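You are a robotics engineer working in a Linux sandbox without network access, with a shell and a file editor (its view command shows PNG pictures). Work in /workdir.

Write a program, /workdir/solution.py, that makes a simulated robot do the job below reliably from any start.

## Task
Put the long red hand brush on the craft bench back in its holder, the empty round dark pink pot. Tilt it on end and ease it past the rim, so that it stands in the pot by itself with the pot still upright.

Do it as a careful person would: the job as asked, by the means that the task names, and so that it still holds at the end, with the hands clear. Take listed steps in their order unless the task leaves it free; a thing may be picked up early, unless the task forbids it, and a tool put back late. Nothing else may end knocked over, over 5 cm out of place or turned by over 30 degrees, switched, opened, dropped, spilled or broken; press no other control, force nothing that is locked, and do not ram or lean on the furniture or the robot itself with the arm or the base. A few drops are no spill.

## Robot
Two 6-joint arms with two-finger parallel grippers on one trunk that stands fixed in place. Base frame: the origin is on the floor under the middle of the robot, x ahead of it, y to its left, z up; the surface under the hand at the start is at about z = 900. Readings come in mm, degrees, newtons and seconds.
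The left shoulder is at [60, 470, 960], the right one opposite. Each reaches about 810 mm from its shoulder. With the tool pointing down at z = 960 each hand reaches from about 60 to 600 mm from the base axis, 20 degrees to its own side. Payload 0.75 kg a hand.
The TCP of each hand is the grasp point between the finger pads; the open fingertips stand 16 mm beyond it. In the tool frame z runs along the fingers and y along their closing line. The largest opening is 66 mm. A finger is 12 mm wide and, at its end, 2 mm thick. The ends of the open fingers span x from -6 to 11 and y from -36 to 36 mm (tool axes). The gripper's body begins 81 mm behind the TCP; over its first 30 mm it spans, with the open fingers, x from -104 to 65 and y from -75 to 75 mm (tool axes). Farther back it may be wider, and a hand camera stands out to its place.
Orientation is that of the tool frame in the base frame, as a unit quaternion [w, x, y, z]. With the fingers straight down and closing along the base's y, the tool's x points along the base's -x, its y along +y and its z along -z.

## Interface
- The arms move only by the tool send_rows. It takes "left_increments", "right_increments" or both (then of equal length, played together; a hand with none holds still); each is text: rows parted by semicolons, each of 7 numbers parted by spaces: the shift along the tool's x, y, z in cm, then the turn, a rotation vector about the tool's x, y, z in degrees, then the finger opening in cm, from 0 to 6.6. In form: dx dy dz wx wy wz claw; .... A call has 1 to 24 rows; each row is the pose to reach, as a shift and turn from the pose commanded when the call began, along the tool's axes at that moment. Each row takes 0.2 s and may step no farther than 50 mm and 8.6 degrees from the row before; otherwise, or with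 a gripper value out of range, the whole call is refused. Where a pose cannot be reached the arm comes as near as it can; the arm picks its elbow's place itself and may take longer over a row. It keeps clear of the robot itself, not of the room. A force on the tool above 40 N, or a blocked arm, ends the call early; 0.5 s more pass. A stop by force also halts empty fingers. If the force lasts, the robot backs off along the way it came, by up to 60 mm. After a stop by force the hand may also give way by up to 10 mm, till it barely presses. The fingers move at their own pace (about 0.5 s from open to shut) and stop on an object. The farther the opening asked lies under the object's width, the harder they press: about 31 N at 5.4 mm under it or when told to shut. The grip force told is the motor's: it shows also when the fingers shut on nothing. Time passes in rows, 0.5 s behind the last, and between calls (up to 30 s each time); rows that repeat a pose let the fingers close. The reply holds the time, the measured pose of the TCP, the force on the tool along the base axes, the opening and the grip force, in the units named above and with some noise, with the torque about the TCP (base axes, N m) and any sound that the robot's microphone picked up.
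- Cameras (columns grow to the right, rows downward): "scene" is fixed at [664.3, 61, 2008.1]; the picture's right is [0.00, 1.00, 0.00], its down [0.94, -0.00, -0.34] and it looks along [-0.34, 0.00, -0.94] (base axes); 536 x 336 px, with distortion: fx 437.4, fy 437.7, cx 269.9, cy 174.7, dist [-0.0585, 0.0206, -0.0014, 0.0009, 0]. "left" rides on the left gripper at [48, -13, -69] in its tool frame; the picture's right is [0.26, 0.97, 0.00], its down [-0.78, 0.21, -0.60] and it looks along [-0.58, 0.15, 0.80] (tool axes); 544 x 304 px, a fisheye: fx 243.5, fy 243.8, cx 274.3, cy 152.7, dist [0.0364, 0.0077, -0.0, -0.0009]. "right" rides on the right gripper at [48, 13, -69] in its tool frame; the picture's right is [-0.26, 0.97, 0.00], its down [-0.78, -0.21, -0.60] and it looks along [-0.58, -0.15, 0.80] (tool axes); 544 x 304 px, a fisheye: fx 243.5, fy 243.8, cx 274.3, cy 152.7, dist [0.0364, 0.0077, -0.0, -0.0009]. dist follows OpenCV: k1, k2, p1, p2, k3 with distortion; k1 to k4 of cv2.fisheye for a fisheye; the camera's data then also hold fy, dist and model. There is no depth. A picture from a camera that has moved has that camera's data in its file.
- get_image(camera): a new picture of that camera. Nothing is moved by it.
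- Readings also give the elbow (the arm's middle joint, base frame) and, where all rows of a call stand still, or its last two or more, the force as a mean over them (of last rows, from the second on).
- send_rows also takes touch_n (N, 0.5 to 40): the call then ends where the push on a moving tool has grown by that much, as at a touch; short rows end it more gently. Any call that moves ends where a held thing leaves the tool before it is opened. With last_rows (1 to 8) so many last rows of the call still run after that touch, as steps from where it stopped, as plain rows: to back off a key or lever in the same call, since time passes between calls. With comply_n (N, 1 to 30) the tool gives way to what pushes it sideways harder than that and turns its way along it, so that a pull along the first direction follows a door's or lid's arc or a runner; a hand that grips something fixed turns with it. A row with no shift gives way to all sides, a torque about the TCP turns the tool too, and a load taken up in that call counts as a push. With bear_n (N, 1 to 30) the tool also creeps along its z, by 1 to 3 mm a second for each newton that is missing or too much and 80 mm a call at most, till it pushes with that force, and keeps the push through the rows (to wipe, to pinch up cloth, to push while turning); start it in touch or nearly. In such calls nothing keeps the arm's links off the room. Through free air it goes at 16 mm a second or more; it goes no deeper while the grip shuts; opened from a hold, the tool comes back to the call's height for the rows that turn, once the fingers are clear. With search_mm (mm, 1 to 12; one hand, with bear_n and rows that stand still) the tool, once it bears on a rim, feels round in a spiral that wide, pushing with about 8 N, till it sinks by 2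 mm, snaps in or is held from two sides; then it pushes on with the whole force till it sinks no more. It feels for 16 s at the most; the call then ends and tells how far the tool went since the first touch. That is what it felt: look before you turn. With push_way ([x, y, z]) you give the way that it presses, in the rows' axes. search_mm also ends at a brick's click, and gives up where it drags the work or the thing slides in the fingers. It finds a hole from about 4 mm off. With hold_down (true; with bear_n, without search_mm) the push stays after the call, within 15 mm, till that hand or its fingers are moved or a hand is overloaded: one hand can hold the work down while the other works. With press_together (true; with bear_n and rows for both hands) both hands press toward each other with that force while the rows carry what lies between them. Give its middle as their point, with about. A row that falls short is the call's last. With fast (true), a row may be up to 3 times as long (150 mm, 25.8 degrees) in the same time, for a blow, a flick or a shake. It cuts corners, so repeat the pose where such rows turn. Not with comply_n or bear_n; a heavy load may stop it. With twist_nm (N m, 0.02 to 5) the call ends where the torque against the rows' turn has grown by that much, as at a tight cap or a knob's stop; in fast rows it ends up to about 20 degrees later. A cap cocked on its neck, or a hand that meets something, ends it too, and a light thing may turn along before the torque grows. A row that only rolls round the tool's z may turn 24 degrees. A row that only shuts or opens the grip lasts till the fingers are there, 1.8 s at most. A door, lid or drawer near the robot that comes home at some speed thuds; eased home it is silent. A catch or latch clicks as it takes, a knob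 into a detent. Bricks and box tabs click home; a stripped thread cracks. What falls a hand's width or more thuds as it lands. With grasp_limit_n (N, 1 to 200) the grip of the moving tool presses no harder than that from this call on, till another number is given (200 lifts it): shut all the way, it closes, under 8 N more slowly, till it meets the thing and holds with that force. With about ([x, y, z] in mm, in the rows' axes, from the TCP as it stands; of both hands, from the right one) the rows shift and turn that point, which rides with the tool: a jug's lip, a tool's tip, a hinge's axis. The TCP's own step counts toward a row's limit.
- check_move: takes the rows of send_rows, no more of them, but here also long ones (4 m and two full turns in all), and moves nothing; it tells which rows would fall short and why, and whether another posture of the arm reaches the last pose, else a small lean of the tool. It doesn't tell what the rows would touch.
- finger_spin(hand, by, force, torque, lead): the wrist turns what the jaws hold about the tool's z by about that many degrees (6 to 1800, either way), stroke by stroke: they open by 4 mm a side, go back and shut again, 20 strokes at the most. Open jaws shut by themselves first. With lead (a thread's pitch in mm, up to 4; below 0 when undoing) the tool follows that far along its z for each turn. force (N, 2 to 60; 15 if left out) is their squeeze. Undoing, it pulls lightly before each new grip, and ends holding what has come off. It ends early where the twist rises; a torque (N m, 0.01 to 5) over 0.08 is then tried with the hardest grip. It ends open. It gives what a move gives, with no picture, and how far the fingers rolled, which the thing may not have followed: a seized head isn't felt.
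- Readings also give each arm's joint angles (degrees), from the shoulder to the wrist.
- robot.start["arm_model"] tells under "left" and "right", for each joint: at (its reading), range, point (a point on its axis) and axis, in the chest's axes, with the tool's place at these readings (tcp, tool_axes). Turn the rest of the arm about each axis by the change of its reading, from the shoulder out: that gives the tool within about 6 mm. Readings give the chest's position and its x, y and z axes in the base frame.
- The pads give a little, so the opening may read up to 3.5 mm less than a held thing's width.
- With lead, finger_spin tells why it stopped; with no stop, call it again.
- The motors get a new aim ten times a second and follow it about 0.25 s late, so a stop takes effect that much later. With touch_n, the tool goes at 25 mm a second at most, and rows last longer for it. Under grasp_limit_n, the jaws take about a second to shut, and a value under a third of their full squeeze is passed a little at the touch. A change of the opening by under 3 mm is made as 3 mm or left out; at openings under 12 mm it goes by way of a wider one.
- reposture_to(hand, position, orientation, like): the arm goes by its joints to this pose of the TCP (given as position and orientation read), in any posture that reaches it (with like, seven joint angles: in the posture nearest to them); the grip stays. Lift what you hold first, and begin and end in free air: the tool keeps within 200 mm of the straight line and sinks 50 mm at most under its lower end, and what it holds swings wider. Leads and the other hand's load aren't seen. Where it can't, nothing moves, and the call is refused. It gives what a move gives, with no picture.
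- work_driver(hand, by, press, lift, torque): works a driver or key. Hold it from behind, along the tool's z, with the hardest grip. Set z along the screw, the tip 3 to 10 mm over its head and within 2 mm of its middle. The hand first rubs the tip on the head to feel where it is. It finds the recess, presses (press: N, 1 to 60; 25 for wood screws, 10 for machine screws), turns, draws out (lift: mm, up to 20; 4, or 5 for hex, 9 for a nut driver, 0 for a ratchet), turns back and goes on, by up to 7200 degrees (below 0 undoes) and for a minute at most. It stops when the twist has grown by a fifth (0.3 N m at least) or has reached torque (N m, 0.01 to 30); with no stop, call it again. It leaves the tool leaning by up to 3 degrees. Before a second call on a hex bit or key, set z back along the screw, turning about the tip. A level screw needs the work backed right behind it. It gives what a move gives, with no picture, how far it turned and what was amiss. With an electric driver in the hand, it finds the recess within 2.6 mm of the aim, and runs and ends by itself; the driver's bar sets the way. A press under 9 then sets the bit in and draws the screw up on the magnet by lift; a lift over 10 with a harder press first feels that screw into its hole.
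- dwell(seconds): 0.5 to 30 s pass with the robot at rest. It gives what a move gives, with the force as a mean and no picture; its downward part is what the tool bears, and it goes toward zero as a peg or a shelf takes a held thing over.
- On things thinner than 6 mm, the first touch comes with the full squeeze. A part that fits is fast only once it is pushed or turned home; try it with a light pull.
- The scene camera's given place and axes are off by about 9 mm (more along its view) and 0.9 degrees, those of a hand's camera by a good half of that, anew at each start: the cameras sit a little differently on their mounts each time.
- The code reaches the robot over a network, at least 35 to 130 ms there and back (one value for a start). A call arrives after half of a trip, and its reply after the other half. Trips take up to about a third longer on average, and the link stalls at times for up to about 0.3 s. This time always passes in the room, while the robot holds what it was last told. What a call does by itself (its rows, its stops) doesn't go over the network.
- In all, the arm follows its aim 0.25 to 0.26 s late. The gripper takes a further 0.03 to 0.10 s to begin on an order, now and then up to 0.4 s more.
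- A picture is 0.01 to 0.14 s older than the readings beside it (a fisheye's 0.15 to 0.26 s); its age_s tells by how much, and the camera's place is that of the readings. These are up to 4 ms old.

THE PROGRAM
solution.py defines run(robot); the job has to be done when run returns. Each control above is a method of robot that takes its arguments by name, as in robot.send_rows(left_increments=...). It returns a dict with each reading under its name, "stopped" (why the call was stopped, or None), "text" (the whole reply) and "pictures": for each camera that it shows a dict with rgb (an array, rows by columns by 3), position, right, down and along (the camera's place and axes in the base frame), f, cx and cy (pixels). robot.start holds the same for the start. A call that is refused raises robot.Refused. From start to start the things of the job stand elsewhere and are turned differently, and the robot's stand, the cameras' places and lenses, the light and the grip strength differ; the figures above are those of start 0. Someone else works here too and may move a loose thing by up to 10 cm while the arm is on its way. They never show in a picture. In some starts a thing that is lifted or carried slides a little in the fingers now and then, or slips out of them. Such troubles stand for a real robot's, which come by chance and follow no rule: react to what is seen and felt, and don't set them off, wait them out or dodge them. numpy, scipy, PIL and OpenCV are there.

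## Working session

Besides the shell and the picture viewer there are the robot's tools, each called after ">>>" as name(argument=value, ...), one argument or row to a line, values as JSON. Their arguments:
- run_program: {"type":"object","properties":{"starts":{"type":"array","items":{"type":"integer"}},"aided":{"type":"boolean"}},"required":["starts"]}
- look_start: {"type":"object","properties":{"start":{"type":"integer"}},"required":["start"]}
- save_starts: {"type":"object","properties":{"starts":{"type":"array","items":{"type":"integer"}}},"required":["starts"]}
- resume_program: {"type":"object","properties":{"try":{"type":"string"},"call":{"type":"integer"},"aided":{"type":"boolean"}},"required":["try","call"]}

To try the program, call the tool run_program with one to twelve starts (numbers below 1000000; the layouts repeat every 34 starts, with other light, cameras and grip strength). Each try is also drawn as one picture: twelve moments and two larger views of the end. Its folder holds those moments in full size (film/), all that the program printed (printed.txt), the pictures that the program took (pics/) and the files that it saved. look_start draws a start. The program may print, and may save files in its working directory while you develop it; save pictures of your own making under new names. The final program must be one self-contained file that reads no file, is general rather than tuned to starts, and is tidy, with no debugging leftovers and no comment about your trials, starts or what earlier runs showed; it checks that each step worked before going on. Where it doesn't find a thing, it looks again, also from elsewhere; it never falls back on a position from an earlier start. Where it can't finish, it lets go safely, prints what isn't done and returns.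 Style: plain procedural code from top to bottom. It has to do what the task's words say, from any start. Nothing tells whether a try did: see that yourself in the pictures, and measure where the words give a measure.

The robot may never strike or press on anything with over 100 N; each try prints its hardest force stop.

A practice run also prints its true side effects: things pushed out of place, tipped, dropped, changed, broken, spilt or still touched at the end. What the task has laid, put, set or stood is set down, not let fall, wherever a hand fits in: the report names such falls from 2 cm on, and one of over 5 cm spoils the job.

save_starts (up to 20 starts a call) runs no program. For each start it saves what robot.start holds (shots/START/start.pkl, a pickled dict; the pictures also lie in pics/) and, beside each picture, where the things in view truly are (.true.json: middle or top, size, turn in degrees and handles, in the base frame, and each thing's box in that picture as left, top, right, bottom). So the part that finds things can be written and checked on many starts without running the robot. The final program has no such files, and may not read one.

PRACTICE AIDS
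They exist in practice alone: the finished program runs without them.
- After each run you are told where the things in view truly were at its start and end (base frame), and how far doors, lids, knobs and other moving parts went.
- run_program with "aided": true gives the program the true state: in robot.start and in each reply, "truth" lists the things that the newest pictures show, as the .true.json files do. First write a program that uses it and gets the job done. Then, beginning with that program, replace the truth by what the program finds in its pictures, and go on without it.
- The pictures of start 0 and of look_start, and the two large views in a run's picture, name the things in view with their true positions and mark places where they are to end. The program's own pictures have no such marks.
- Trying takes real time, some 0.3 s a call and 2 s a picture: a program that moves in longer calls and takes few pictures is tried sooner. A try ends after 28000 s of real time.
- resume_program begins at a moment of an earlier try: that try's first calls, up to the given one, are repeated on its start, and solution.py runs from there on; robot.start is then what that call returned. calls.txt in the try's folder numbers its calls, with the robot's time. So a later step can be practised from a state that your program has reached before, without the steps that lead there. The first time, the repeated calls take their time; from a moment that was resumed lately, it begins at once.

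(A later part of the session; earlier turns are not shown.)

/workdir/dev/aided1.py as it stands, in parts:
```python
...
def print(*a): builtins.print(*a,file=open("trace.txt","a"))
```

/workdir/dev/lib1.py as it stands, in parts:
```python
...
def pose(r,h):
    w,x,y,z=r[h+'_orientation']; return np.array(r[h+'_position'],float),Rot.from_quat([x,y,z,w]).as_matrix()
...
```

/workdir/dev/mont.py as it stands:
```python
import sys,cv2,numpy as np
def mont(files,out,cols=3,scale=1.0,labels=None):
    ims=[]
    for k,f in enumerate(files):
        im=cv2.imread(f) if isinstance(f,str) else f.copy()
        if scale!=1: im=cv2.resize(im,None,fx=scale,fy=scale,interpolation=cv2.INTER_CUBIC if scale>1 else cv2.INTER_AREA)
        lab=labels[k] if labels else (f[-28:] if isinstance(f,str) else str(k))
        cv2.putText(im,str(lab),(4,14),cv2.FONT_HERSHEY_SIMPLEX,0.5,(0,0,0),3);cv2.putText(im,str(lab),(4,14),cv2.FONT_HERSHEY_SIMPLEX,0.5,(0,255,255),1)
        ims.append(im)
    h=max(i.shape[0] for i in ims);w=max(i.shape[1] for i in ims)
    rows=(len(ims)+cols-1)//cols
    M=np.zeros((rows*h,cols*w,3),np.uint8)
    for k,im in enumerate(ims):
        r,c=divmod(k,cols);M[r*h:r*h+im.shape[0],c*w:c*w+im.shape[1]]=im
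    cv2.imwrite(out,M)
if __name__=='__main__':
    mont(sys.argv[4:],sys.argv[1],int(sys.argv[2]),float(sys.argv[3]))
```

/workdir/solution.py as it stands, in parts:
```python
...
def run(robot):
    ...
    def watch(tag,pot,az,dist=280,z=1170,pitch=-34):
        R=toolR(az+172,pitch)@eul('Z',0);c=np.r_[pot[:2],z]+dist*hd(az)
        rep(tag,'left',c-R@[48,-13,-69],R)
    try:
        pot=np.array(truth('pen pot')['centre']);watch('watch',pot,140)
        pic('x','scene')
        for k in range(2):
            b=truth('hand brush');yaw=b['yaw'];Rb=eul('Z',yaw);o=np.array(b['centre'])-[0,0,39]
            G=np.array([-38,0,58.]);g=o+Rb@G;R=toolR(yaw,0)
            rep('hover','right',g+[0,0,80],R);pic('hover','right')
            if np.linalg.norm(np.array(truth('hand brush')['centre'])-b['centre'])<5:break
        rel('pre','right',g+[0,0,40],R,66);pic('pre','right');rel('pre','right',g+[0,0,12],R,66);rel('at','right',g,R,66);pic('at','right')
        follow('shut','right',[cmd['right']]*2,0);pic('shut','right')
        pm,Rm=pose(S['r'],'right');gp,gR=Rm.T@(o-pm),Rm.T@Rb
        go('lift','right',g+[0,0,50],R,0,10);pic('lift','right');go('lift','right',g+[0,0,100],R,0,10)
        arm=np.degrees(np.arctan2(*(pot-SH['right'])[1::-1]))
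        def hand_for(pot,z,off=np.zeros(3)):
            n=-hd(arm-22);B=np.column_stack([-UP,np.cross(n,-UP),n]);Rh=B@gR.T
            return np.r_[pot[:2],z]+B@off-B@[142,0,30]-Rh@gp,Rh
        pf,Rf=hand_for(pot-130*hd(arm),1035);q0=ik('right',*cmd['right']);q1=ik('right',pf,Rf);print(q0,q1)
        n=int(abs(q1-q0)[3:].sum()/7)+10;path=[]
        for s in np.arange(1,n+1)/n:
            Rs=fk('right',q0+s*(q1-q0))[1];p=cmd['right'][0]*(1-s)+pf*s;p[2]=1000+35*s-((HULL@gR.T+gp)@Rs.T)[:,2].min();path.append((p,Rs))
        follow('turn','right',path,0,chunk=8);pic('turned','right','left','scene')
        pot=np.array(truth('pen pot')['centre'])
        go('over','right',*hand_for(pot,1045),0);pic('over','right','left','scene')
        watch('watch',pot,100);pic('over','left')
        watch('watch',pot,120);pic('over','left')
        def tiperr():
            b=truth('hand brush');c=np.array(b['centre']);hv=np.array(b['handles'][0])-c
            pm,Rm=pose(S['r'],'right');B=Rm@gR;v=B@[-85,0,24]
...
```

>>> run_program(
  starts=[1,3,5,6,9,10,11,12,14,15,19,20],
  aided=true,
)

```text
start 1: the program ran to its end; ended at 49 s after 57 calls; force stops 1, the hardest at 40 N; side effects: none; picture: runs/005_start1/film.png
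truly, at the start (base frame, mm): hand brush middle [376.0, -222.0, 939.0], turned 3.0 degrees; pen pot middle [400.0, 100.0, 955.0], turned -180.0 degrees; paint dauber middle [380.0, 300.0, 955.0], turned 180.0 degrees; wedding card middle [585.0, 380.0, 900.0], turned -89.0 degrees; lecture notes middle [610.0, 575.0, 903.0], turned -90.0 degrees
truly, at the end (base frame, mm): hand brush middle [394.0, 93.0, 1046.0], turned -146.0 degrees; pen pot middle [399.0, 99.0, 955.0], turned -180.0 degrees; paint dauber middle [380.0, 300.0, 955.0], turned 180.0 degrees; wedding card middle [585.0, 380.0, 900.0], turned -89.0 degrees; blunt yellow pencil middle [593.0, 12.0, 903.0], turned -90.0 degrees; blunt green pencil middle [593.0, -18.0, 903.0], turned -90.0 degrees; embossing mill bed middle [660.0, 180.0, 935.0], slid to 0.0 (shut 0.0, open 220.0)
truly, parts that move: stamp drawer slides from 0 (shut) to 396 (open) mm: 0 at the start, 0 to 0 on the way, 0 at the end; embossing mill bed slides from 0 (shut) to 220 (open) mm: 0 at the start, 0 to 0 on the way, 0 at the end; embossing mill crank turns from 0 (shut) to 720 (open) degrees: 0 at the start, 0 to 0 on the way, 0 at the end

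start 3: the program ran to its end; ended at 48 s after 57 calls; force stops 0; side effects: none; picture: runs/005_start3/film.png
truly, at the start (base frame, mm): hand brush middle [447.0, -234.0, 939.0], turned 30.0 degrees; pen pot middle [450.0, 100.0, 955.0], turned 180.0 degrees; paint dauber middle [430.0, 300.0, 955.0], turned 180.0 degrees
truly, at the end (base frame, mm): hand brush middle [441.0, 95.0, 1046.0], turned -147.0 degrees; pen pot middle [450.0, 100.0, 955.0], turned 180.0 degrees; paint dauber middle [430.0, 300.0, 955.0], turned 180.0 degrees; blunt yellow pencil middle [643.0, 12.0, 903.0], turned -90.0 degrees; blunt green pencil middle [642.0, -18.0, 903.0], turned -90.0 degrees; wedding card middle [635.0, 380.0, 900.0], turned -89.0 degrees; embossing mill bed middle [710.0, 180.0, 935.0], slid to 0.0 (shut 0.0, open 220.0)
truly, parts that move: stamp drawer slides from 0 (shut) to 396 (open) mm: 0 at the start, 0 to 0 on the way, 0 at the end; embossing mill bed slides from 0 (shut) to 220 (open) mm: 0 at the start, 0 to 0 on the way, 0 at the end; embossing mill crank turns from 0 (shut) to 720 (open) degrees: 0 at the start, 0 to 0 on the way, 0 at the end

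start 5: the program ran to its end; ended at 53 s after 59 calls; force stops 0; side effects: none; picture: runs/005_start5/film.png
truly, at the start (base frame, mm): hand brush middle [417.0, -217.0, 939.0], turned -83.0 degrees; pen pot middle [500.0, 50.0, 955.0], turned -180.0 degrees; paint dauber middle [480.0, 250.0, 955.0], turned 180.0 degrees
truly, at the end (base frame, mm): hand brush middle [492.0, 78.0, 1046.0], turned -152.0 degrees; pen pot middle [501.0, 81.0, 955.0], turned -152.0 degrees; paint dauber middle [480.0, 250.0, 955.0], turned 180.0 degrees; wedding card middle [685.0, 330.0, 900.0], turned -89.0 degrees; blunt yellow pencil middle [693.0, -38.0, 903.0], turned -90.0 degrees; blunt green pencil middle [693.0, -68.0, 903.0], turned -90.0 degrees; embossing mill bed middle [760.0, 130.0, 935.0], slid to 0.0 (shut 0.0, open 220.0)
truly, parts that move: stamp drawer slides from 0 (shut) to 396 (open) mm: 0 at the start, 0 to 0 on the way, 0 at the end; embossing mill bed slides from 0 (shut) to 220 (open) mm: 0 at the start, 0 to 0 on the way, 0 at the end; embossing mill crank turns from 0 (shut) to 720 (open) degrees: 0 at the start, 0 to 0 on the way, 0 at the end

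start 6: the program ran to its end; ended at 50 s after 56 calls; force stops 0; side effects: pen pot was pushed out of place; picture: runs/005_start6/film.png
truly, at the start (base frame, mm): hand brush middle [508.0, -346.0, 939.0], turned 79.0 degrees; pen pot middle [450.0, 100.0, 955.0], turned -180.0 degrees; paint dauber middle [430.0, 300.0, 955.0], turned 180.0 degrees
truly, at the end (base frame, mm): hand brush middle [474.0, 109.0, 1047.0], turned 31.0 degrees; pen pot middle [500.0, 124.0, 955.0], turned -172.0 degrees; paint dauber middle [430.0, 300.0, 955.0], turned 180.0 degrees; wedding card middle [635.0, 380.0, 900.0], turned -89.0 degrees; embossing mill bed middle [710.0, 180.0, 935.0], slid to 0.0 (shut 0.0, open 220.0)
truly, parts that move: stamp drawer slides from 0 (shut) to 396 (open) mm: 0 at the start, 0 to 0 on the way, 0 at the end; embossing mill bed slides from 0 (shut) to 220 (open) mm: 0 at the start, 0 to 0 on the way, 0 at the end

start 9: the program ran to its end; ended at 48 s after 56 calls; force stops 0; side effects: none; picture: runs/005_start9/film.png
truly, at the start (base frame, mm): hand brush middle [491.0, -336.0, 939.0], turned 76.0 degrees; pen pot middle [450.0, 50.0, 955.0], turned 180.0 degrees; paint dauber middle [430.0, 250.0, 955.0], turned 180.0 degrees
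truly, at the end (base frame, mm): hand brush middle [442.0, 47.0, 1046.0], turned -147.0 degrees; pen pot middle [450.0, 50.0, 955.0], turned 180.0 degrees; paint dauber middle [430.0, 250.0, 955.0], turned 180.0 degrees; blunt yellow pencil middle [642.0, -38.0, 903.0], turned -90.0 degrees; blunt green pencil middle [642.0, -68.0, 903.0], turned -90.0 degrees; wedding card middle [635.0, 330.0, 900.0], turned -89.0 degrees; embossing mill bed middle [710.0, 130.0, 935.0], slid to 0.0 (shut 0.0, open 220.0)
truly, parts that move: stamp drawer slides from 0 (shut) to 396 (open) mm: 0 at the start, 0 to 0 on the way, 0 at the end; embossing mill bed slides from 0 (shut) to 220 (open) mm: 0 at the start, 0 to 0 on the way, 0 at the end; embossing mill crank turns from 0 (shut) to 720 (open) degrees: 0 at the start, 0 to 0 on the way, 0 at the end

start 10: the program ran to its end; ended at 50 s after 57 calls; force stops 0; side effects: none; picture: runs/005_start10/film.png
truly, at the start (base frame, mm): hand brush middle [409.0, -134.0, 939.0], turned 39.0 degrees; pen pot middle [450.0, 100.0, 955.0], turned 180.0 degrees; paint dauber middle [430.0, 300.0, 955.0], turned 180.0 degrees
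truly, at the end (base frame, mm): hand brush middle [444.0, 102.0, 1046.0], turned -144.0 degrees; pen pot middle [451.0, 107.0, 955.0], turned 178.0 degrees; paint dauber middle [430.0, 300.0, 955.0], turned 180.0 degrees; blunt yellow pencil middle [643.0, 12.0, 903.0], turned -90.0 degrees; blunt green pencil middle [642.0, -18.0, 903.0], turned -90.0 degrees; wedding card middle [635.0, 380.0, 900.0], turned -89.0 degrees; embossing mill bed middle [710.0, 180.0, 935.0], slid to 0.0 (shut 0.0, open 220.0)
truly, parts that move: stamp drawer slides from 0 (shut) to 396 (open) mm: 0 at the start, 0 to 0 on the way, 0 at the end; embossing mill bed slides from 0 (shut) to 220 (open) mm: 0 at the start, 0 to 0 on the way, 0 at the end; embossing mill crank turns from 0 (shut) to 720 (open) degrees: 0 at the start, 0 to 0 on the way, 0 at the end

start 11: the program ran to its end; ended at 51 s after 58 calls; force stops 0; side effects: none; picture: runs/005_start11/film.png
truly, at the start (base frame, mm): hand brush middle [465.0, -249.0, 939.0], turned -7.0 degrees; pen pot middle [450.0, 100.0, 955.0], turned 180.0 degrees; paint dauber middle [430.0, 300.0, 955.0], turned 180.0 degrees
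truly, at the end (base frame, mm): hand brush middle [445.0, 93.0, 1046.0], turned -149.0 degrees; pen pot middle [450.0, 100.0, 955.0], turned 180.0 degrees; paint dauber middle [430.0, 300.0, 955.0], turned 180.0 degrees; blunt yellow pencil middle [643.0, 12.0, 903.0], turned -90.0 degrees; blunt green pencil middle [642.0, -18.0, 903.0], turned -90.0 degrees; wedding card middle [635.0, 380.0, 900.0], turned -89.0 degrees; embossing mill bed middle [710.0, 180.0, 935.0], slid to 0.0 (shut 0.0, open 220.0)
truly, parts that move: stamp drawer slides from 0 (shut) to 396 (open) mm: 0 at the start, 0 to 0 on the way, 0 at the end; embossing mill bed slides from 0 (shut) to 220 (open) mm: 0 at the start, 0 to 0 on the way, 0 at the end; embossing mill crank turns from 0 (shut) to 720 (open) degrees: 0 at the start, 0 to 0 on the way, 0 at the end

start 12: the program ran to its end; ended at 48 s after 56 calls; force stops 0; side effects: none; picture: runs/005_start12/film.png
truly, at the start (base frame, mm): hand brush middle [377.0, -229.0, 939.0], turned 58.0 degrees; pen pot middle [450.0, 50.0, 955.0], turned -180.0 degrees; paint dauber middle [430.0, 250.0, 955.0], turned 180.0 degrees
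truly, at the end (base frame, mm): hand brush middle [440.0, 47.0, 1046.0], turned -143.0 degrees; pen pot middle [450.0, 50.0, 955.0], turned -180.0 degrees; paint dauber middle [430.0, 250.0, 955.0], turned 180.0 degrees; blunt yellow pencil middle [643.0, -38.0, 903.0], turned -90.0 degrees; wedding card middle [635.0, 330.0, 900.0], turned -89.0 degrees; blunt green pencil middle [643.0, -68.0, 903.0], turned -90.0 degrees; embossing mill bed middle [710.0, 130.0, 935.0], slid to 0.0 (shut 0.0, open 220.0)
truly, parts that move: stamp drawer slides from 0 (shut) to 396 (open) mm: 0 at the start, 0 to 0 on the way, 0 at the end; embossing mill bed slides from 0 (shut) to 220 (open) mm: 0 at the start, 0 to 0 on the way, 0 at the end; embossing mill crank turns from 0 (shut) to 720 (open) degrees: 0 at the start, 0 to 0 on the way, 0 at the end

start 14: the program ran to its end; ended at 48 s after 56 calls; force stops 0; side effects: none; picture: runs/005_start14/film.png
truly, at the start (base frame, mm): hand brush middle [429.0, -359.0, 939.0], turned 53.0 degrees; pen pot middle [450.0, 50.0, 955.0], turned 180.0 degrees; paint dauber middle [430.0, 250.0, 955.0], turned 180.0 degrees
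truly, at the end (base frame, mm): hand brush middle [443.0, 43.0, 1046.0], turned -162.0 degrees; pen pot middle [450.0, 50.0, 955.0], turned 180.0 degrees; paint dauber middle [430.0, 250.0, 955.0], turned 180.0 degrees; wedding card middle [635.0, 330.0, 900.0], turned -89.0 degrees; blunt yellow pencil middle [642.0, -38.0, 903.0], turned -90.0 degrees; blunt green pencil middle [642.0, -68.0, 903.0], turned -90.0 degrees; embossing mill bed middle [710.0, 130.0, 935.0], slid to 0.0 (shut 0.0, open 220.0)
truly, parts that move: stamp drawer slides from 0 (shut) to 396 (open) mm: 0 at the start, 0 to 0 on the way, 0 at the end; embossing mill bed slides from 0 (shut) to 220 (open) mm: 0 at the start, 0 to 0 on the way, 0 at the end; embossing mill crank turns from 0 (shut) to 720 (open) degrees: 0 at the start, 0 to 0 on the way, 0 at the end

start 15: the program ran to its end; ended at 50 s after 58 calls; force stops 0; side effects: none; picture: runs/005_start15/film.png
truly, at the start (base frame, mm): hand brush middle [365.0, -247.0, 939.0], turned -3.0 degrees; pen pot middle [400.0, 150.0, 955.0], turned 180.0 degrees; paint dauber middle [380.0, 350.0, 955.0], turned 180.0 degrees; wedding card middle [585.0, 430.0, 900.0], turned -89.0 degrees; invoice card middle [600.0, -210.0, 900.0], turned -90.0 degrees
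truly, at the end (base frame, mm): hand brush middle [407.0, 157.0, 1044.0], turned -140.0 degrees; pen pot middle [400.0, 150.0, 955.0], turned 180.0 degrees; paint dauber middle [380.0, 350.0, 955.0], turned 180.0 degrees; blunt yellow pencil middle [593.0, 62.0, 903.0], turned -90.0 degrees; blunt green pencil middle [593.0, 32.0, 903.0], turned -90.0 degrees; wedding card middle [585.0, 430.0, 900.0], turned -89.0 degrees; embossing mill bed middle [660.0, 230.0, 935.0], slid to 0.0 (shut 0.0, open 220.0); invoice card middle [600.0, -210.0, 900.0], turned -90.0 degrees
truly, parts that move: stamp drawer slides from 0 (shut) to 396 (open) mm: 0 at the start, 0 to 0 on the way, 0 at the end; embossing mill bed slides from 0 (shut) to 220 (open) mm: 0 at the start, 0 to 0 on the way, 0 at the end; embossing mill crank turns from 0 (shut) to 720 (open) degrees: 0 at the start, 0 to 0 on the way, 0 at the end

start 19: the program ran to its end; ended at 50 s after 56 calls; force stops 0; side effects: none; picture: runs/005_start19/film.png
truly, at the start (base frame, mm): hand brush middle [444.0, -328.0, 939.0], turned 56.0 degrees; pen pot middle [450.0, 100.0, 955.0], turned -180.0 degrees; paint dauber middle [430.0, 300.0, 955.0], turned 180.0 degrees
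truly, at the end (base frame, mm): hand brush middle [442.0, 97.0, 1046.0], turned -142.0 degrees; pen pot middle [450.0, 100.0, 955.0], turned 180.0 degrees; paint dauber middle [430.0, 300.0, 955.0], turned 180.0 degrees; blunt yellow pencil middle [643.0, 12.0, 903.0], turned -90.0 degrees; blunt green pencil middle [643.0, -18.0, 903.0], turned -90.0 degrees; wedding card middle [635.0, 380.0, 900.0], turned -89.0 degrees; embossing mill bed middle [710.0, 180.0, 935.0], slid to 0.0 (shut 0.0, open 220.0)
truly, parts that move: embossing mill bed slides from 0 (shut) to 220 (open) mm: 0 at the start, 0 to 0 on the way, 0 at the end; stamp drawer slides from 0 (shut) to 396 (open) mm: 0 at the start, 0 to 0 on the way, 0 at the end; embossing mill crank turns from 0 (shut) to 720 (open) degrees: 0 at the start, 0 to 0 on the way, 0 at the end

start 20: the program ran to its end; ended at 47 s after 56 calls; force stops 0; side effects: none; picture: runs/005_start20/film.png
truly, at the start (base frame, mm): hand brush middle [356.0, -167.0, 939.0], turned 95.0 degrees; pen pot middle [450.0, 100.0, 955.0], turned 180.0 degrees; paint dauber middle [430.0, 300.0, 955.0], turned 180.0 degrees
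truly, at the end (base frame, mm): hand brush middle [443.0, 95.0, 1046.0], turned -146.0 degrees; pen pot middle [450.0, 100.0, 955.0], turned 180.0 degrees; paint dauber middle [430.0, 300.0, 955.0], turned 180.0 degrees; blunt yellow pencil middle [643.0, 12.0, 903.0], turned -90.0 degrees; blunt green pencil middle [642.0, -18.0, 903.0], turned -90.0 degrees; wedding card middle [635.0, 380.0, 900.0], turned -89.0 degrees; embossing mill bed middle [710.0, 180.0, 935.0], slid to 0.0 (shut 0.0, open 220.0)
truly, parts that move: stamp drawer slides from 0 (shut) to 396 (open) mm: 0 at the start, 0 to 0 on the way, 0 at the end; embossing mill bed slides from 0 (shut) to 220 (open) mm: 0 at the start, 0 to 0 on the way, 0 at the end; embossing mill crank turns from 0 (shut) to 720 (open) degrees: 0 at the start, 0 to 0 on the way, 0 at the end
```

```bash
cd /workdir; cat > dev/slide.py <<'E'
import sys,glob;sys.path.insert(0,'dev')
from lib1 import *
for d in sys.argv[1:]:
    log=pickle.load(open(d+'/log.pkl','rb'));last=None;s=d[-11:]+' ';lp=None;lb=None;held=False
    for e in log:
        tag,r=e[:2]
        if not r.get('truth'): continue
        T={t['name']:t for t in r['truth']};b=T['hand brush'];p=np.array(T['pen pot']['centre'])
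        pm,Rm=pose(r,'right');c=Rm.T@(b['centre']-pm);h=Rm.T@(b['handles'][0]-pm);v=np.r_[c,h]
        if r['right_grip_force']>10:
            if last is None or abs(v-last).max()>3.5: s+='\n   %s t%.0f c%s h%s gap %.1f/%.0f'%(tag,r['time'],c.round().astype(int),h.round().astype(int),r['right_finger_gap'],r['right_grip_force']);last=v
        elif last is None:
            if lb is not None and np.linalg.norm(lb-b['centre'])>3: s+='\n   %s t%.0f brush moved %s %s'%(tag,r['time'],b['centre']-lb,b['yaw'])
            lb=np.array(b['centre'])
        if lp is not None and np.linalg.norm(p-lp)>3: s+='\n   %s t%.0f pot moved %s'%(tag,r['time'],p-lp)
        if r['stopped']: s+='\n   %s STOP'%tag
        lp=p
    print(s)
E
python3 dev/slide.py runs/005_*; grep -B3 'stopped in' runs/005_start1/trace.txt | head -4 | sed -e 's/  */ /g' | cut -c1-220; sed -n 2,9p runs/005_start6/trace.txt | sed -e 's/  */ /g; s/\.0\([],]\)/\1/g' | cut -c1-220
```

```text
/005_start1 
   shut t8 c[-40  -3  19] h[46 -7 -6] gap 21.8/28
   lift t10 c[-37  -5  24] h[ 43  -4 -13] gap 21.5/28
   lift t12 c[-30  -6  35] h[ 33  -2 -27] gap 21.5/28
   turn t14 c[-25  -7  38] h[ 28  -3 -32] gap 21.5/28
   turn t18 c[-19  -9  44] h[ 28  -7 -30] gap 21.5/28
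   turn t22 c[-18  -5  45] h[ 32  -6 -28] gap 21.5/28
   over t27 c[-24  -3  44] h[ 33  -5 -25] gap 21.5/28
   in1030 t32 c[-34   4  47] h[ 25   0 -19] gap 21.5/28
   in1022 t32 c[-30   4  44] h[ 27   1 -23] gap 21.5/28
   in985 STOP
   in903 t41 c[-27   2  44] h[ 30  -2 -22] gap 21.5/28
005_start10 
   shut t8 c[-38   5  26] h[46  8  1] gap 21.6/33
   turn t16 c[-43   4  21] h[41  7 -5] gap 21.4/33
   turn t16 pot moved [1. 3. 0.]
   turn t18 c[-45  -1  19] h[39  2 -7] gap 21.4/33
   turn t18 pot moved [0. 4. 0.]
   turn t21 c[-45  -8  19] h[39 -3 -8] gap 21.4/33
   turn t23 c[-41 -13  19] h[ 41  -9 -10] gap 21.4/33
   over t27 c[-36 -16  21] h[ 47 -11 -10] gap 21.4/33
   in945 t37 c[-40 -15  19] h[ 44 -11  -9] gap 21.4/33
005_start11 
   shut t8 c[-38   0  18] h[48 -2 -6] gap 21.6/29
   turn t14 c[-37  -1  21] h[ 46  -2 -10] gap 21.6/30
   turn t20 c[-35  -5  21] h[ 46  -6 -13] gap 21.6/29
   turn t24 c[-32  -5  23] h[ 49  -8 -12] gap 21.6/29
005_start12 
   shut t9 c[-38  -1  19] h[46 -1 -6] gap 21.8/26
   lift t10 c[-36  -2  25] h[ 45  -2 -11] gap 21.8/25
   lift t12 c[-32  -1  34] h[ 41  -3 -18] gap 21.5/25
   turn t16 c[-27   1  39] h[ 46   0 -11] gap 21.5/25
   turn t18 c[-26   6  41] h[ 46   6 -10] gap 21.5/25
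   turn t21 c[-28  12  41] h[44 12 -8] gap 21.5/25
   turn t23 c[-31  17  40] h[ 42  16 -10] gap 21.5/25
   in1030 t29 c[-37  13  38] h[ 37  15 -10] gap 21.5/25
   in925 t36 c[-33  15  39] h[ 40  16 -11] gap 21.5/25
005_start14 
   shut t9 c[-39   1  17] h[47 -2 -7] gap 21.6/30
   lift t11 c[-36   3  24] h[ 44  -2 -13] gap 21.6/30
   lift t12 c[-29   3  35] h[ 33  -4 -27] gap 21.6/30
   turn t15 c[-23   3  42] h[ 34  -4 -26] gap 21.3/30
   turn t17 c[-23   7  45] h[ 34   0 -22] gap 21.3/30
   turn t19 c[-24  12  47] h[ 34   5 -20] gap 21.3/30
   turn t21 c[-28  17  45] h[ 31  11 -20] gap 21.3/30
   over t25 c[-32  18  45] h[ 27  12 -20] gap 21.3/30
   in1030 t30 c[-32  12  43] h[ 28   7 -21] gap 21.3/30
   in925 t37 c[-31  15  43] h[ 28  10 -21] gap 21.3/30
005_start15 
   shut t8 c[-38   0  18] h[46  0 -6] gap 21.4/33
   turn t18 c[-35   5  22] h[50  4 -1] gap 21.4/33
   turn t20 c[-38   9  21] h[48  8  0] gap 21.4/33
   turn t22 c[-42  11  20] h[44 10  0] gap 21.4/33
   turn t25 c[-46  10  18] h[39 10 -2] gap 21.4/33
   in925 t39 c[-47  14  19] h[39 12 -1] gap 21.4/33
005_start19 
   shut t9 c[-39  -1  17] h[47 -4 -7] gap 21.7/32
   lift t11 c[-37  -1  21] h[ 46  -4 -11] gap 21.3/33
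   turn t17 c[-37  -6  18] h[ 45  -8 -14] gap 21.3/33
   turn t22 c[-33  -7  20] h[ 49 -12 -12] gap 21.3/33
   turn t23 c[-33  -7  23] h[ 49 -12  -8] gap 21.3/33
   over t26 c[-37  -6  22] h[ 47 -12  -8] gap 21.3/33
005_start20 
   shut t9 c[-39   1  26] h[46  0  1] gap 21.6/33
   turn t18 c[-37   4  29] h[47  4  4] gap 21.4/33
/005_start3 
   shut t8 c[-40   2  21] h[44  4 -3] gap 21.7/30
   lift t10 c[-39   3  27] h[43  4 -7] gap 21.7/30
   turn t16 c[-36   5  30] h[45  6 -3] gap 21.7/30
   turn t20 c[-41   9  30] h[42 12 -1] gap 21.7/30
   turn t23 c[-43  10  27] h[38 16 -6] gap 21.7/30
   in985 t33 c[-48   8  29] h[34 14 -4] gap 21.7/30
   in965 t34 c[-53   7  29] h[29 14 -3] gap 21.7/30
/005_start5 
   shut t8 c[-38  -2  18] h[47 -3 -6] gap 21.4/33
   lift t10 c[-35  -1  22] h[ 45  -3 -13] gap 21.4/33
   turn t14 c[-34  -5  27] h[ 45  -6 -13] gap 21.4/33
   turn t16 c[-30  -8  30] h[ 48 -10 -11] gap 21.4/33
   turn t18 c[-24  -9  33] h[ 53 -10 -11] gap 21.4/33
   turn t20 c[-17  -6  34] h[59 -9 -9] gap 21.4/33
   turn t22 c[-13   1  34] h[64 -2 -9] gap 21.4/33
   turn t25 c[-17  12  33] h[61  9 -9] gap 21.4/33
   turn t25 pot moved [-35.  11.  15.]
   turn t27 c[-26  17  31] h[53 15 -9] gap 21.4/33
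   turn t27 pot moved [ 38.  20. -16.]
   turn t28 c[-31  18  29] h[47 15 -9] gap 21.4/33
   over t31 c[-35  16  30] h[44 14 -8] gap 21.4/33
   in915 t43 c[-33  19  29] h[48 16 -8] gap 21.4/33
/005_start6 
   shut t10 c[-38   0  17] h[46  0 -7] gap 21.4/27
   lift t11 c[-36   1  24] h[ 43   1 -14] gap 21.8/26
   lift t13 c[-29   0  34] h[ 34   1 -28] gap 21.4/26
   turn t15 c[-28   0  35] h[ 26   1 -35] gap 21.4/26
   turn t18 c[-29  -2  31] h[ 24  -1 -39] gap 21.4/27
   turn t20 c[-28  -8  30] h[ 26  -6 -41] gap 21.4/26
   turn t22 c[-25 -12  31] h[ 28 -11 -39] gap 21.4/26
   over t25 c[-21 -14  32] h[ 30 -12 -40] gap 21.4/26
   in1030 t30 c[-18 -10  33] h[ 32 -10 -39] gap 21.4/26
   open t42 pot moved [50. 24.  0.]
/005_start9 
   shut t9 c[-38   0  18] h[47  0 -6] gap 21.7/25
   lift t11 c[-36   0  24] h[ 44   0 -11] gap 21.7/24
   turned t22 c[-36  -1  25] h[ 43  -1 -15] gap 21.7/25
in1022 32.5 [374.5, 80.4, 1218.2] [ 67.8 38.9 16.7 -25.7 72.5 -152.3] dq None F [-2.0, -4.1, -1.0] 21.5 28.3 B [392.0, 91.0, 1169.0] 104.0 90 [[372.0, 76.0, 1253.0]] P [400.0, 100.0, 955.0] 0 None
in1018 33.3 [375.9, 85.2, 1206.5] [ 67.8 39.4 17.8 -25.6 71.8 -151.2] dq None F [-4.9, -13.3, -9.2] 21.5 27.8 B [393.0, 95.0, 1157.0] 160.0 89 [[374.0, 81.0, 1242.0]] P [400.0, 100.0, 955.0] 0 None
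in1000 34.3 [378.6, 93.4, 1172.9] [ 67.7 36. 30.5 -26.4 64.8 -147.8] dq [ 0.3 3.6 -0.8 0.3 1. -0.1] F [13.2, 33.1, 13.5] 21.5 28.0 B [395.0, 104.0, 1124.0] -141.0 88 [[378.0, 92.0, 1209.0]] P [400.0, 100.0, 955.0] 0 None
in985 34.9 [378.5, 93.7, 1170.2] [ 67.6 35.9 31.1 -26.4 64.5 -147.8] dq [ 0.2 10. -12.1 2.8 7.4 -3.9] F [4.6, 14.7, 8.0] 21.5 27.9 B [395.0, 104.0, 1121.0] -139.0 88 [[378.0, 92.0, 1207.0]] P [400.0, 100.0, 955.0] 0 stop
hover 4.2 [500.4, -382.4, 1037.1] [ 11.3 18.1 69.9 0. 92.2 -67.6] dq [ 0.2 0.2 -0.1 -0. 0.1 0.3] F [3.4, 1.3, 6.6] 65.9 0.0 B [508, -346, 939] 79.0 0 [[492, -429, 963]] P [450, 100, 955] 0 None
pre 5.7 [500.6, -382.9, 998] [ 11.2 18.3 77.1 -0.1 84.7 -68.1] dq [ 0.2 0.3 -0.2 -0.1 0.3 0.1] F [4.6, 1.4, 7.2] 65.9 0.0 B [508, -346, 939] 79.0 0 [[492, -429, 963]] P [450, 100, 955] 0 None
pre 7.0 [500, -383.5, 969.6] [ 11.2 18.9 81.7 -0.2 79.4 -67.9] dq [ 0.3 0.2 0. -0.3 0.1 0.1] F [4.1, 0.8, 6.4] 65.9 0.1 B [508, -346, 939] 79.0 0 [[492, -429, 963]] P [450, 100, 955] 0 None
at 8.1 [501.7, -383.3, 957.9] [ 11.2 19.7 82.8 -0.2 77.5 -67.9] dq [ 0.3 0.3 -0.1 -0.4 0.1 0. ] F [3.6, 1.9, 6.3] 65.9 0.1 B [508, -346, 939] 79.0 0 [[492, -429, 963]] P [450, 100, 955] 0 None
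shut 9.6 [501.7, -383.6, 955.8] [ 11. 19.9 82.9 0.1 77.4 -67.9] dq [ 0.1 0.5 -0. -0.1 -0. 0. ] F [-1.8, -1.2, 3.9] 21.4 26.6 B [509, -346, 939] 79.0 0 [[493, -429, 963]] P [450, 100, 955] 0 None
lift 11.3 [499.5, -384.6, 986.2] [ 11. 20. 76.8 -0.1 85.7 -67.8] dq [-0.1 2. 1.2 -0.1 -0.7 0.1] F [-5, -1.8, -9.9] 21.8 26.3 B [505, -349, 962] 80.0 10 [[491, -427, 1001]] P [450, 100, 955] 0 None
lift 13.0 [501.9, -384, 1036.2] [ 11. 20.2 67. -0.1 95.4 -67.8] dq [-0.1 2. 1.3 -0.1 -0.7 0.1] F [-7.3, -1.6, -10.7] 21.4 26.3 B [506, -356, 1002] 81.0 30 [[496, -417, 1065]] P [450, 100, 955] 0 None
[ 1.11283626e+01 1.82415183e+01 6.56626056e+01 6.36110936e-15
```

```bash
cd /workdir; tail -14 runs/005_start6/trace.txt | sed -e 's/  */ /g; s/\.0\([],]\)/\1/g; s/dq.*F/F/' | cut -c1-200; python3 dev/mont.py dev/m1.png 3 1 $(ls runs/005_start6/pics/*left.png | tail -8 | head -7| sed 3d)
```

```text
in1022 31.3 [434.5, 81, 1202.2] [ 63.6 43.9 14.4 -29.8 65.2 -152.6] F [-4.4, -9, -5.6] 21.4 25.9 B [448, 101, 1169] 25.0 102 [[413, 80, 1247]] P [450, 100, 955] 0 None
in1018 32.1 [433.6, 80, 1205.5] [ 63.5 44. 13.5 -29.3 65.7 -152.7] F [-4.3, -8.7, -3.1] 21.4 26.3 B [447, 101, 1175] 28.0 102 [[412, 78, 1253]] P [450, 100, 955] 0 None
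in1000 33.1 [433.5, 79.5, 1203.2] [ 63.4 44.2 13.3 -28.8 66.3 -153.3] F [-2.1, -4.3, -2.4] 21.4 26.4 B [446, 100, 1172] 28.0 101 [[412, 78, 1251]] P [450, 100, 955] 0 None
in985 34.3 [437.1, 85.2, 1181.1] [ 63.3 44. 17.4 -29. 64.5 -152.3] F [-0.9, -1.7, -7.9] 21.4 25.8 B [448, 103, 1148] 22.0 100 [[415, 84, 1228]] P [450, 100, 955] 0 None
in965 35.2 [437.9, 83.5, 1183.3] [ 63.2 44. 17. -28.9 64.8 -152.5] F [3.4, 9.6, 0.5] 21.4 26.1 B [449, 101, 1150] 22.0 100 [[416, 82, 1230]] P [450, 100, 955] 0 None
in945 36.2 [436.5, 81.5, 1190.3] [ 63.1 43.9 15.7 -28.2 65.5 -152.9] F [-2.7, -1.5, -3.8] 21.4 25.7 B [448, 100, 1158] 26.0 100 [[415, 80, 1237]] P [450, 100, 955] 0 None
in925 37.1 [437, 81.2, 1190.3] [ 63. 43.9 15.8 -28.2 65.4 -153.1] F [-4.4, -6.5, -7.3] 21.4 26.1 B [448, 100, 1158] 25.0 100 [[415, 79, 1237]] P [450, 100, 955] 0 None
in915 38.0 [437.7, 82.3, 1186.4] [ 63. 44. 16.2 -28.1 65.2 -153.2] F [4.3, 12, 2.8] 21.4 26.2 B [449, 101, 1154] 23.0 100 [[416, 81, 1233]] P [450, 100, 955] 0 None
in908 38.8 [437.6, 80, 1193.3] [ 62.7 43.7 15.4 -27.5 65.6 -153.5] F [-5.1, -9.1, -7.4] 21.4 26.1 B [449, 99, 1160] 27.0 100 [[417, 78, 1240]] P [450, 100, 955] 0 None
in903 39.6 [437.7, 80, 1193.6] [ 62.7 43.8 15.4 -27.5 65.6 -153.5] F [-4.8, -8.8, -6.3] 21.4 25.8 B [449, 99, 1161] 27.0 100 [[417, 78, 1240]] P [450, 100, 955] 0 None
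open 41.8 [436.7, 77.8, 1198.4] [ 62.7 43.6 14.9 -27.4 65.9 -153.7] F [-4, -9.7, -3.7] 32.4 0.0 B [474, 109, 1047] 31.0 104 [[436, 87, 1124]] P [500, 124, 955] 0 None
open 44.3 [438.7, 82.2, 1185.5] [ 62.7 44. 16.3 -27.5 65.1 -153.4] F [6.7, 14, 4.4] 65.9 0.0 B [474, 109, 1047] 31.0 104 [[436, 87, 1124]] P [500, 124, 955] 0 None
away 47.4 [353.6, 24.3, 1235.9] [ 69.6 16.2 54.2 -36.7 59.4 -141.2] F [9.5, 21.3, 11.8] 65.9 0.0 B [474, 109, 1047] 31.0 104 [[436, 87, 1124]] P [500, 124, 955] 0 None
end 50.0 [353.2, 24, 1235.5] [ 69.6 16.2 54.4 -36.8 59.4 -141.1] F [8.2, 18.7, 10.1] 65.9 0.1 B [474, 109, 1047] 31.0 104 [[436, 87, 1124]] P [500, 124, 955] 0 None
```

View /workdir/dev/m1.png

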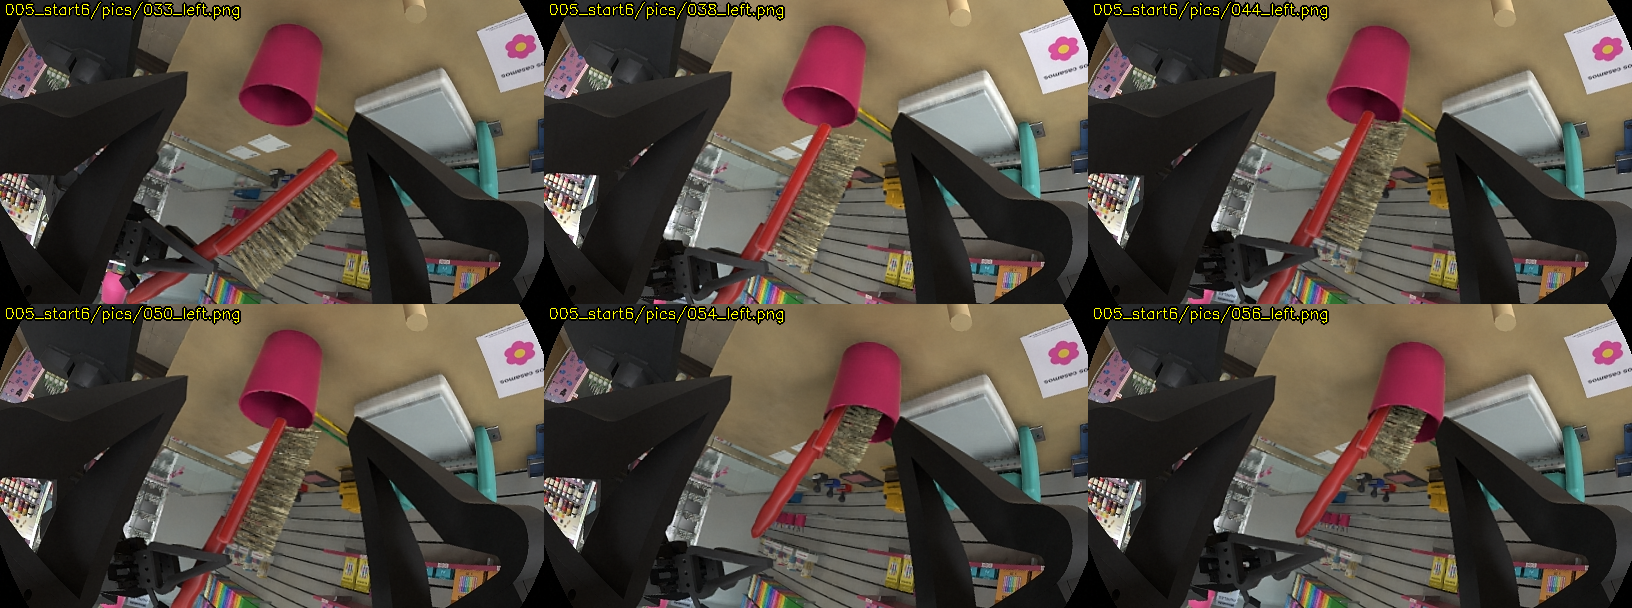

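```bash
cd /workdir; sed -i 's/G=np.array(\[-38,0,58.\])/G=np.array([-2,0,52.])/; s/p\[2\]=1000+35\*s/p[2]=1040-5*s/; s/g+\[0,0,100\],R,0,10/g+[0,0,140],R,0,10/; s/\*3,32)/*3,46)/' solution.py; cp solution.py dev/aided2.py
```

```text
(no output)
```

>>> run_program(
  starts=[1,6,12,14,1001,2002,3003,4005],
  aided=true,
)

```text
start 1: the program ran to its end; ended at 50 s after 57 calls; force stops 0; side effects: none; picture: runs/006_start1/film.png
truly, at the start (base frame, mm): hand brush middle [376.0, -222.0, 939.0], turned 3.0 degrees; pen pot middle [400.0, 100.0, 955.0], turned -180.0 degrees; paint dauber middle [380.0, 300.0, 955.0], turned 180.0 degrees; wedding card middle [585.0, 380.0, 900.0], turned -89.0 degrees; lecture notes middle [610.0, 575.0, 903.0], turned -90.0 degrees
truly, at the end (base frame, mm): hand brush middle [391.0, 98.0, 1046.0], turned -134.0 degrees; pen pot middle [400.0, 100.0, 955.0], turned -180.0 degrees; paint dauber middle [380.0, 300.0, 955.0], turned 180.0 degrees; blunt yellow pencil middle [593.0, 12.0, 903.0], turned -90.0 degrees; blunt green pencil middle [593.0, -18.0, 903.0], turned -90.0 degrees; wedding card middle [585.0, 380.0, 900.0], turned -89.0 degrees; embossing mill bed middle [660.0, 180.0, 935.0], slid to 0.0 (shut 0.0, open 220.0); invoice card middle [600.0, -260.0, 900.0], turned -90.0 degrees
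truly, parts that move: stamp drawer slides from 0 (shut) to 396 (open) mm: 0 at the start, 0 to 0 on the way, 0 at the end; embossing mill bed slides from 0 (shut) to 220 (open) mm: 0 at the start, 0 to 0 on the way, 0 at the end; embossing mill crank turns from 0 (shut) to 720 (open) degrees: 0 at the start, 0 to 0 on the way, 0 at the end

start 6: the program ran to its end; ended at 51 s after 56 calls; force stops 0; side effects: none; picture: runs/006_start6/film.png
truly, at the start (base frame, mm): hand brush middle [508.0, -346.0, 939.0], turned 79.0 degrees; pen pot middle [450.0, 100.0, 955.0], turned -180.0 degrees; paint dauber middle [430.0, 300.0, 955.0], turned 180.0 degrees
truly, at the end (base frame, mm): hand brush middle [457.0, 105.0, 1044.0], turned -146.0 degrees; pen pot middle [450.0, 100.0, 955.0], turned -180.0 degrees; paint dauber middle [430.0, 300.0, 955.0], turned 180.0 degrees; blunt yellow pencil middle [643.0, 12.0, 903.0], turned -90.0 degrees; blunt green pencil middle [643.0, -18.0, 903.0], turned -90.0 degrees; wedding card middle [635.0, 380.0, 900.0], turned -89.0 degrees; embossing mill bed middle [710.0, 180.0, 935.0], slid to 0.0 (shut 0.0, open 220.0); invoice card middle [650.0, -260.0, 900.0], turned -90.0 degrees
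truly, parts that move: stamp drawer slides from 0 (shut) to 396 (open) mm: 0 at the start, 0 to 0 on the way, 0 at the end; shavings tray slides from 0 (shut) to 70 (open) mm: 0 at the start, 0 to 0 on the way, 0 at the end; sharpener crank turns from 0 (shut) to 360 (open) degrees: 0 at the start, 0 to 0 on the way, 0 at the end; embossing mill bed slides from 0 (shut) to 220 (open) mm: 0 at the start, 0 to 0 on the way, 0 at the end; embossing mill crank turns from 0 (shut) to 720 (open) degrees: 0 at the start, 0 to 0 on the way, 0 at the end

start 12: the program ran to its end; ended at 49 s after 56 calls; force stops 0; side effects: none; picture: runs/006_start12/film.png
truly, at the start (base frame, mm): hand brush middle [377.0, -229.0, 939.0], turned 58.0 degrees; pen pot middle [450.0, 50.0, 955.0], turned -180.0 degrees; paint dauber middle [430.0, 250.0, 955.0], turned 180.0 degrees
truly, at the end (base frame, mm): hand brush middle [442.0, 47.0, 1046.0], turned -147.0 degrees; pen pot middle [450.0, 50.0, 955.0], turned -180.0 degrees; paint dauber middle [430.0, 250.0, 955.0], turned 180.0 degrees; blunt yellow pencil middle [643.0, -38.0, 903.0], turned -90.0 degrees; blunt green pencil middle [643.0, -68.0, 903.0], turned -90.0 degrees; wedding card middle [635.0, 330.0, 900.0], turned -89.0 degrees; embossing mill bed middle [710.0, 130.0, 935.0], slid to 0.0 (shut 0.0, open 220.0)
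truly, parts that move: stamp drawer slides from 0 (shut) to 396 (open) mm: 0 at the start, 0 to 0 on the way, 0 at the end; embossing mill bed slides from 0 (shut) to 220 (open) mm: 0 at the start, 0 to 0 on the way, 0 at the end; embossing mill crank turns from 0 (shut) to 720 (open) degrees: 0 at the start, 0 to 0 on the way, 0 at the end

start 14: the program ran to its end; ended at 49 s after 56 calls; force stops 0; side effects: none; picture: runs/006_start14/film.png
truly, at the start (base frame, mm): hand brush middle [429.0, -359.0, 939.0], turned 53.0 degrees; pen pot middle [450.0, 50.0, 955.0], turned 180.0 degrees; paint dauber middle [430.0, 250.0, 955.0], turned 180.0 degrees
truly, at the end (base frame, mm): hand brush middle [443.0, 46.0, 1046.0], turned -148.0 degrees; pen pot middle [450.0, 50.0, 955.0], turned 180.0 degrees; paint dauber middle [430.0, 250.0, 955.0], turned 180.0 degrees; blunt yellow pencil middle [642.0, -38.0, 903.0], turned -90.0 degrees; blunt green pencil middle [642.0, -68.0, 903.0], turned -90.0 degrees; wedding card middle [635.0, 330.0, 900.0], turned -89.0 degrees; embossing mill bed middle [710.0, 130.0, 935.0], slid to 0.0 (shut 0.0, open 220.0)
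truly, parts that move: stamp drawer slides from 0 (shut) to 396 (open) mm: 0 at the start, 0 to 0 on the way, 0 at the end; embossing mill bed slides from 0 (shut) to 220 (open) mm: 0 at the start, 0 to 0 on the way, 0 at the end; embossing mill crank turns from 0 (shut) to 720 (open) degrees: 0 at the start, 0 to 0 on the way, 0 at the end

start 1001: the program ran to its end; ended at 50 s after 58 calls; force stops 0; side effects: none; picture: runs/006_start1001/film.png
truly, at the start (base frame, mm): hand brush middle [365.0, -247.0, 939.0], turned -3.0 degrees; pen pot middle [400.0, 150.0, 955.0], turned 180.0 degrees; paint dauber middle [380.0, 350.0, 955.0], turned 180.0 degrees; wedding card middle [585.0, 430.0, 900.0], turned -89.0 degrees; invoice card middle [600.0, -210.0, 900.0], turned -90.0 degrees
truly, at the end (base frame, mm): hand brush middle [407.0, 155.0, 1044.0], turned -140.0 degrees; pen pot middle [400.0, 150.0, 955.0], turned 180.0 degrees; paint dauber middle [380.0, 350.0, 955.0], turned 180.0 degrees; blunt yellow pencil middle [593.0, 62.0, 903.0], turned -90.0 degrees; blunt green pencil middle [593.0, 32.0, 903.0], turned -90.0 degrees; wedding card middle [585.0, 430.0, 900.0], turned -89.0 degrees; embossing mill bed middle [660.0, 230.0, 935.0], slid to 0.0 (shut 0.0, open 220.0); invoice card middle [600.0, -210.0, 900.0], turned -90.0 degrees
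truly, parts that move: stamp drawer slides from 0 (shut) to 396 (open) mm: 0 at the start, 0 to 0 on the way, 0 at the end; embossing mill bed slides from 0 (shut) to 220 (open) mm: 0 at the start, 0 to 0 on the way, 0 at the end; embossing mill crank turns from 0 (shut) to 720 (open) degrees: 0 at the start, 0 to 0 on the way, 0 at the end

start 2002: the program ran to its end; ended at 53 s after 57 calls; force stops 0; side effects: none; picture: runs/006_start2002/film.png
truly, at the start (base frame, mm): hand brush middle [464.0, -224.0, 939.0], turned 154.0 degrees; pen pot middle [450.0, 100.0, 955.0], turned 180.0 degrees; paint dauber middle [430.0, 300.0, 955.0], turned 180.0 degrees
truly, at the end (base frame, mm): hand brush middle [440.0, 102.0, 1046.0], turned -141.0 degrees; pen pot middle [450.0, 100.0, 955.0], turned 180.0 degrees; paint dauber middle [430.0, 300.0, 955.0], turned 180.0 degrees; blunt yellow pencil middle [643.0, 12.0, 903.0], turned -90.0 degrees; blunt green pencil middle [642.0, -18.0, 903.0], turned -90.0 degrees; wedding card middle [635.0, 380.0, 900.0], turned -89.0 degrees; embossing mill bed middle [710.0, 180.0, 935.0], slid to 0.0 (shut 0.0, open 220.0)
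truly, parts that move: stamp drawer slides from 0 (shut) to 396 (open) mm: 0 at the start, 0 to 0 on the way, 0 at the end; shavings tray slides from 0 (shut) to 70 (open) mm: 0 at the start, 0 to 0 on the way, 0 at the end; embossing mill bed slides from 0 (shut) to 220 (open) mm: 0 at the start, 0 to 0 on the way, 0 at the end; embossing mill crank turns from 0 (shut) to 720 (open) degrees: 0 at the start, 0 to 0 on the way, 0 at the end

start 3003: the program ran to its end; ended at 52 s after 58 calls; force stops 0; side effects: none; picture: runs/006_start3003/film.png
truly, at the start (base frame, mm): hand brush middle [465.0, -249.0, 939.0], turned -7.0 degrees; pen pot middle [450.0, 100.0, 955.0], turned -180.0 degrees; paint dauber middle [430.0, 300.0, 955.0], turned 180.0 degrees
truly, at the end (base frame, mm): hand brush middle [443.0, 93.0, 1046.0], turned -148.0 degrees; pen pot middle [450.0, 100.0, 955.0], turned 180.0 degrees; paint dauber middle [430.0, 300.0, 955.0], turned 180.0 degrees; blunt yellow pencil middle [643.0, 12.0, 903.0], turned -90.0 degrees; blunt green pencil middle [643.0, -18.0, 903.0], turned -90.0 degrees; wedding card middle [635.0, 380.0, 900.0], turned -89.0 degrees; embossing mill bed middle [710.0, 180.0, 935.0], slid to 0.0 (shut 0.0, open 220.0); invoice card middle [650.0, -260.0, 900.0], turned -90.0 degrees
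truly, parts that move: stamp drawer slides from 0 (shut) to 396 (open) mm: 0 at the start, 0 to 0 on the way, 0 at the end; shavings tray slides from 0 (shut) to 70 (open) mm: 0 at the start, 0 to 0 on the way, 0 at the end; embossing mill bed slides from 0 (shut) to 220 (open) mm: 0 at the start, 0 to 0 on the way, 0 at the end; embossing mill crank turns from 0 (shut) to 720 (open) degrees: 0 at the start, 0 to 0 on the way, 0 at the end

start 4005: the program ran to its end; ended at 49 s after 56 calls; force stops 0; side effects: none; picture: runs/006_start4005/film.png
truly, at the start (base frame, mm): hand brush middle [392.0, -156.0, 939.0], turned 91.0 degrees; pen pot middle [450.0, 100.0, 955.0], turned -180.0 degrees; paint dauber middle [430.0, 300.0, 955.0], turned 180.0 degrees
truly, at the end (base frame, mm): hand brush middle [443.0, 92.0, 1046.0], turned -167.0 degrees; pen pot middle [450.0, 100.0, 955.0], turned 180.0 degrees; paint dauber middle [430.0, 300.0, 955.0], turned 180.0 degrees; blunt yellow pencil middle [643.0, 12.0, 903.0], turned -90.0 degrees; blunt green pencil middle [643.0, -18.0, 903.0], turned -90.0 degrees; wedding card middle [635.0, 380.0, 900.0], turned -89.0 degrees; embossing mill bed middle [710.0, 180.0, 935.0], slid to 0.0 (shut 0.0, open 220.0); invoice card middle [650.0, -260.0, 900.0], turned -90.0 degrees
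truly, parts that move: stamp drawer slides from 0 (shut) to 396 (open) mm: 0 at the start, 0 to 0 on the way, 0 at the end; embossing mill bed slides from 0 (shut) to 220 (open) mm: 0 at the start, 0 to 0 on the way, 0 at the end; embossing mill crank turns from 0 (shut) to 720 (open) degrees: 0 at the start, 0 to 0 on the way, 0 at the end
```

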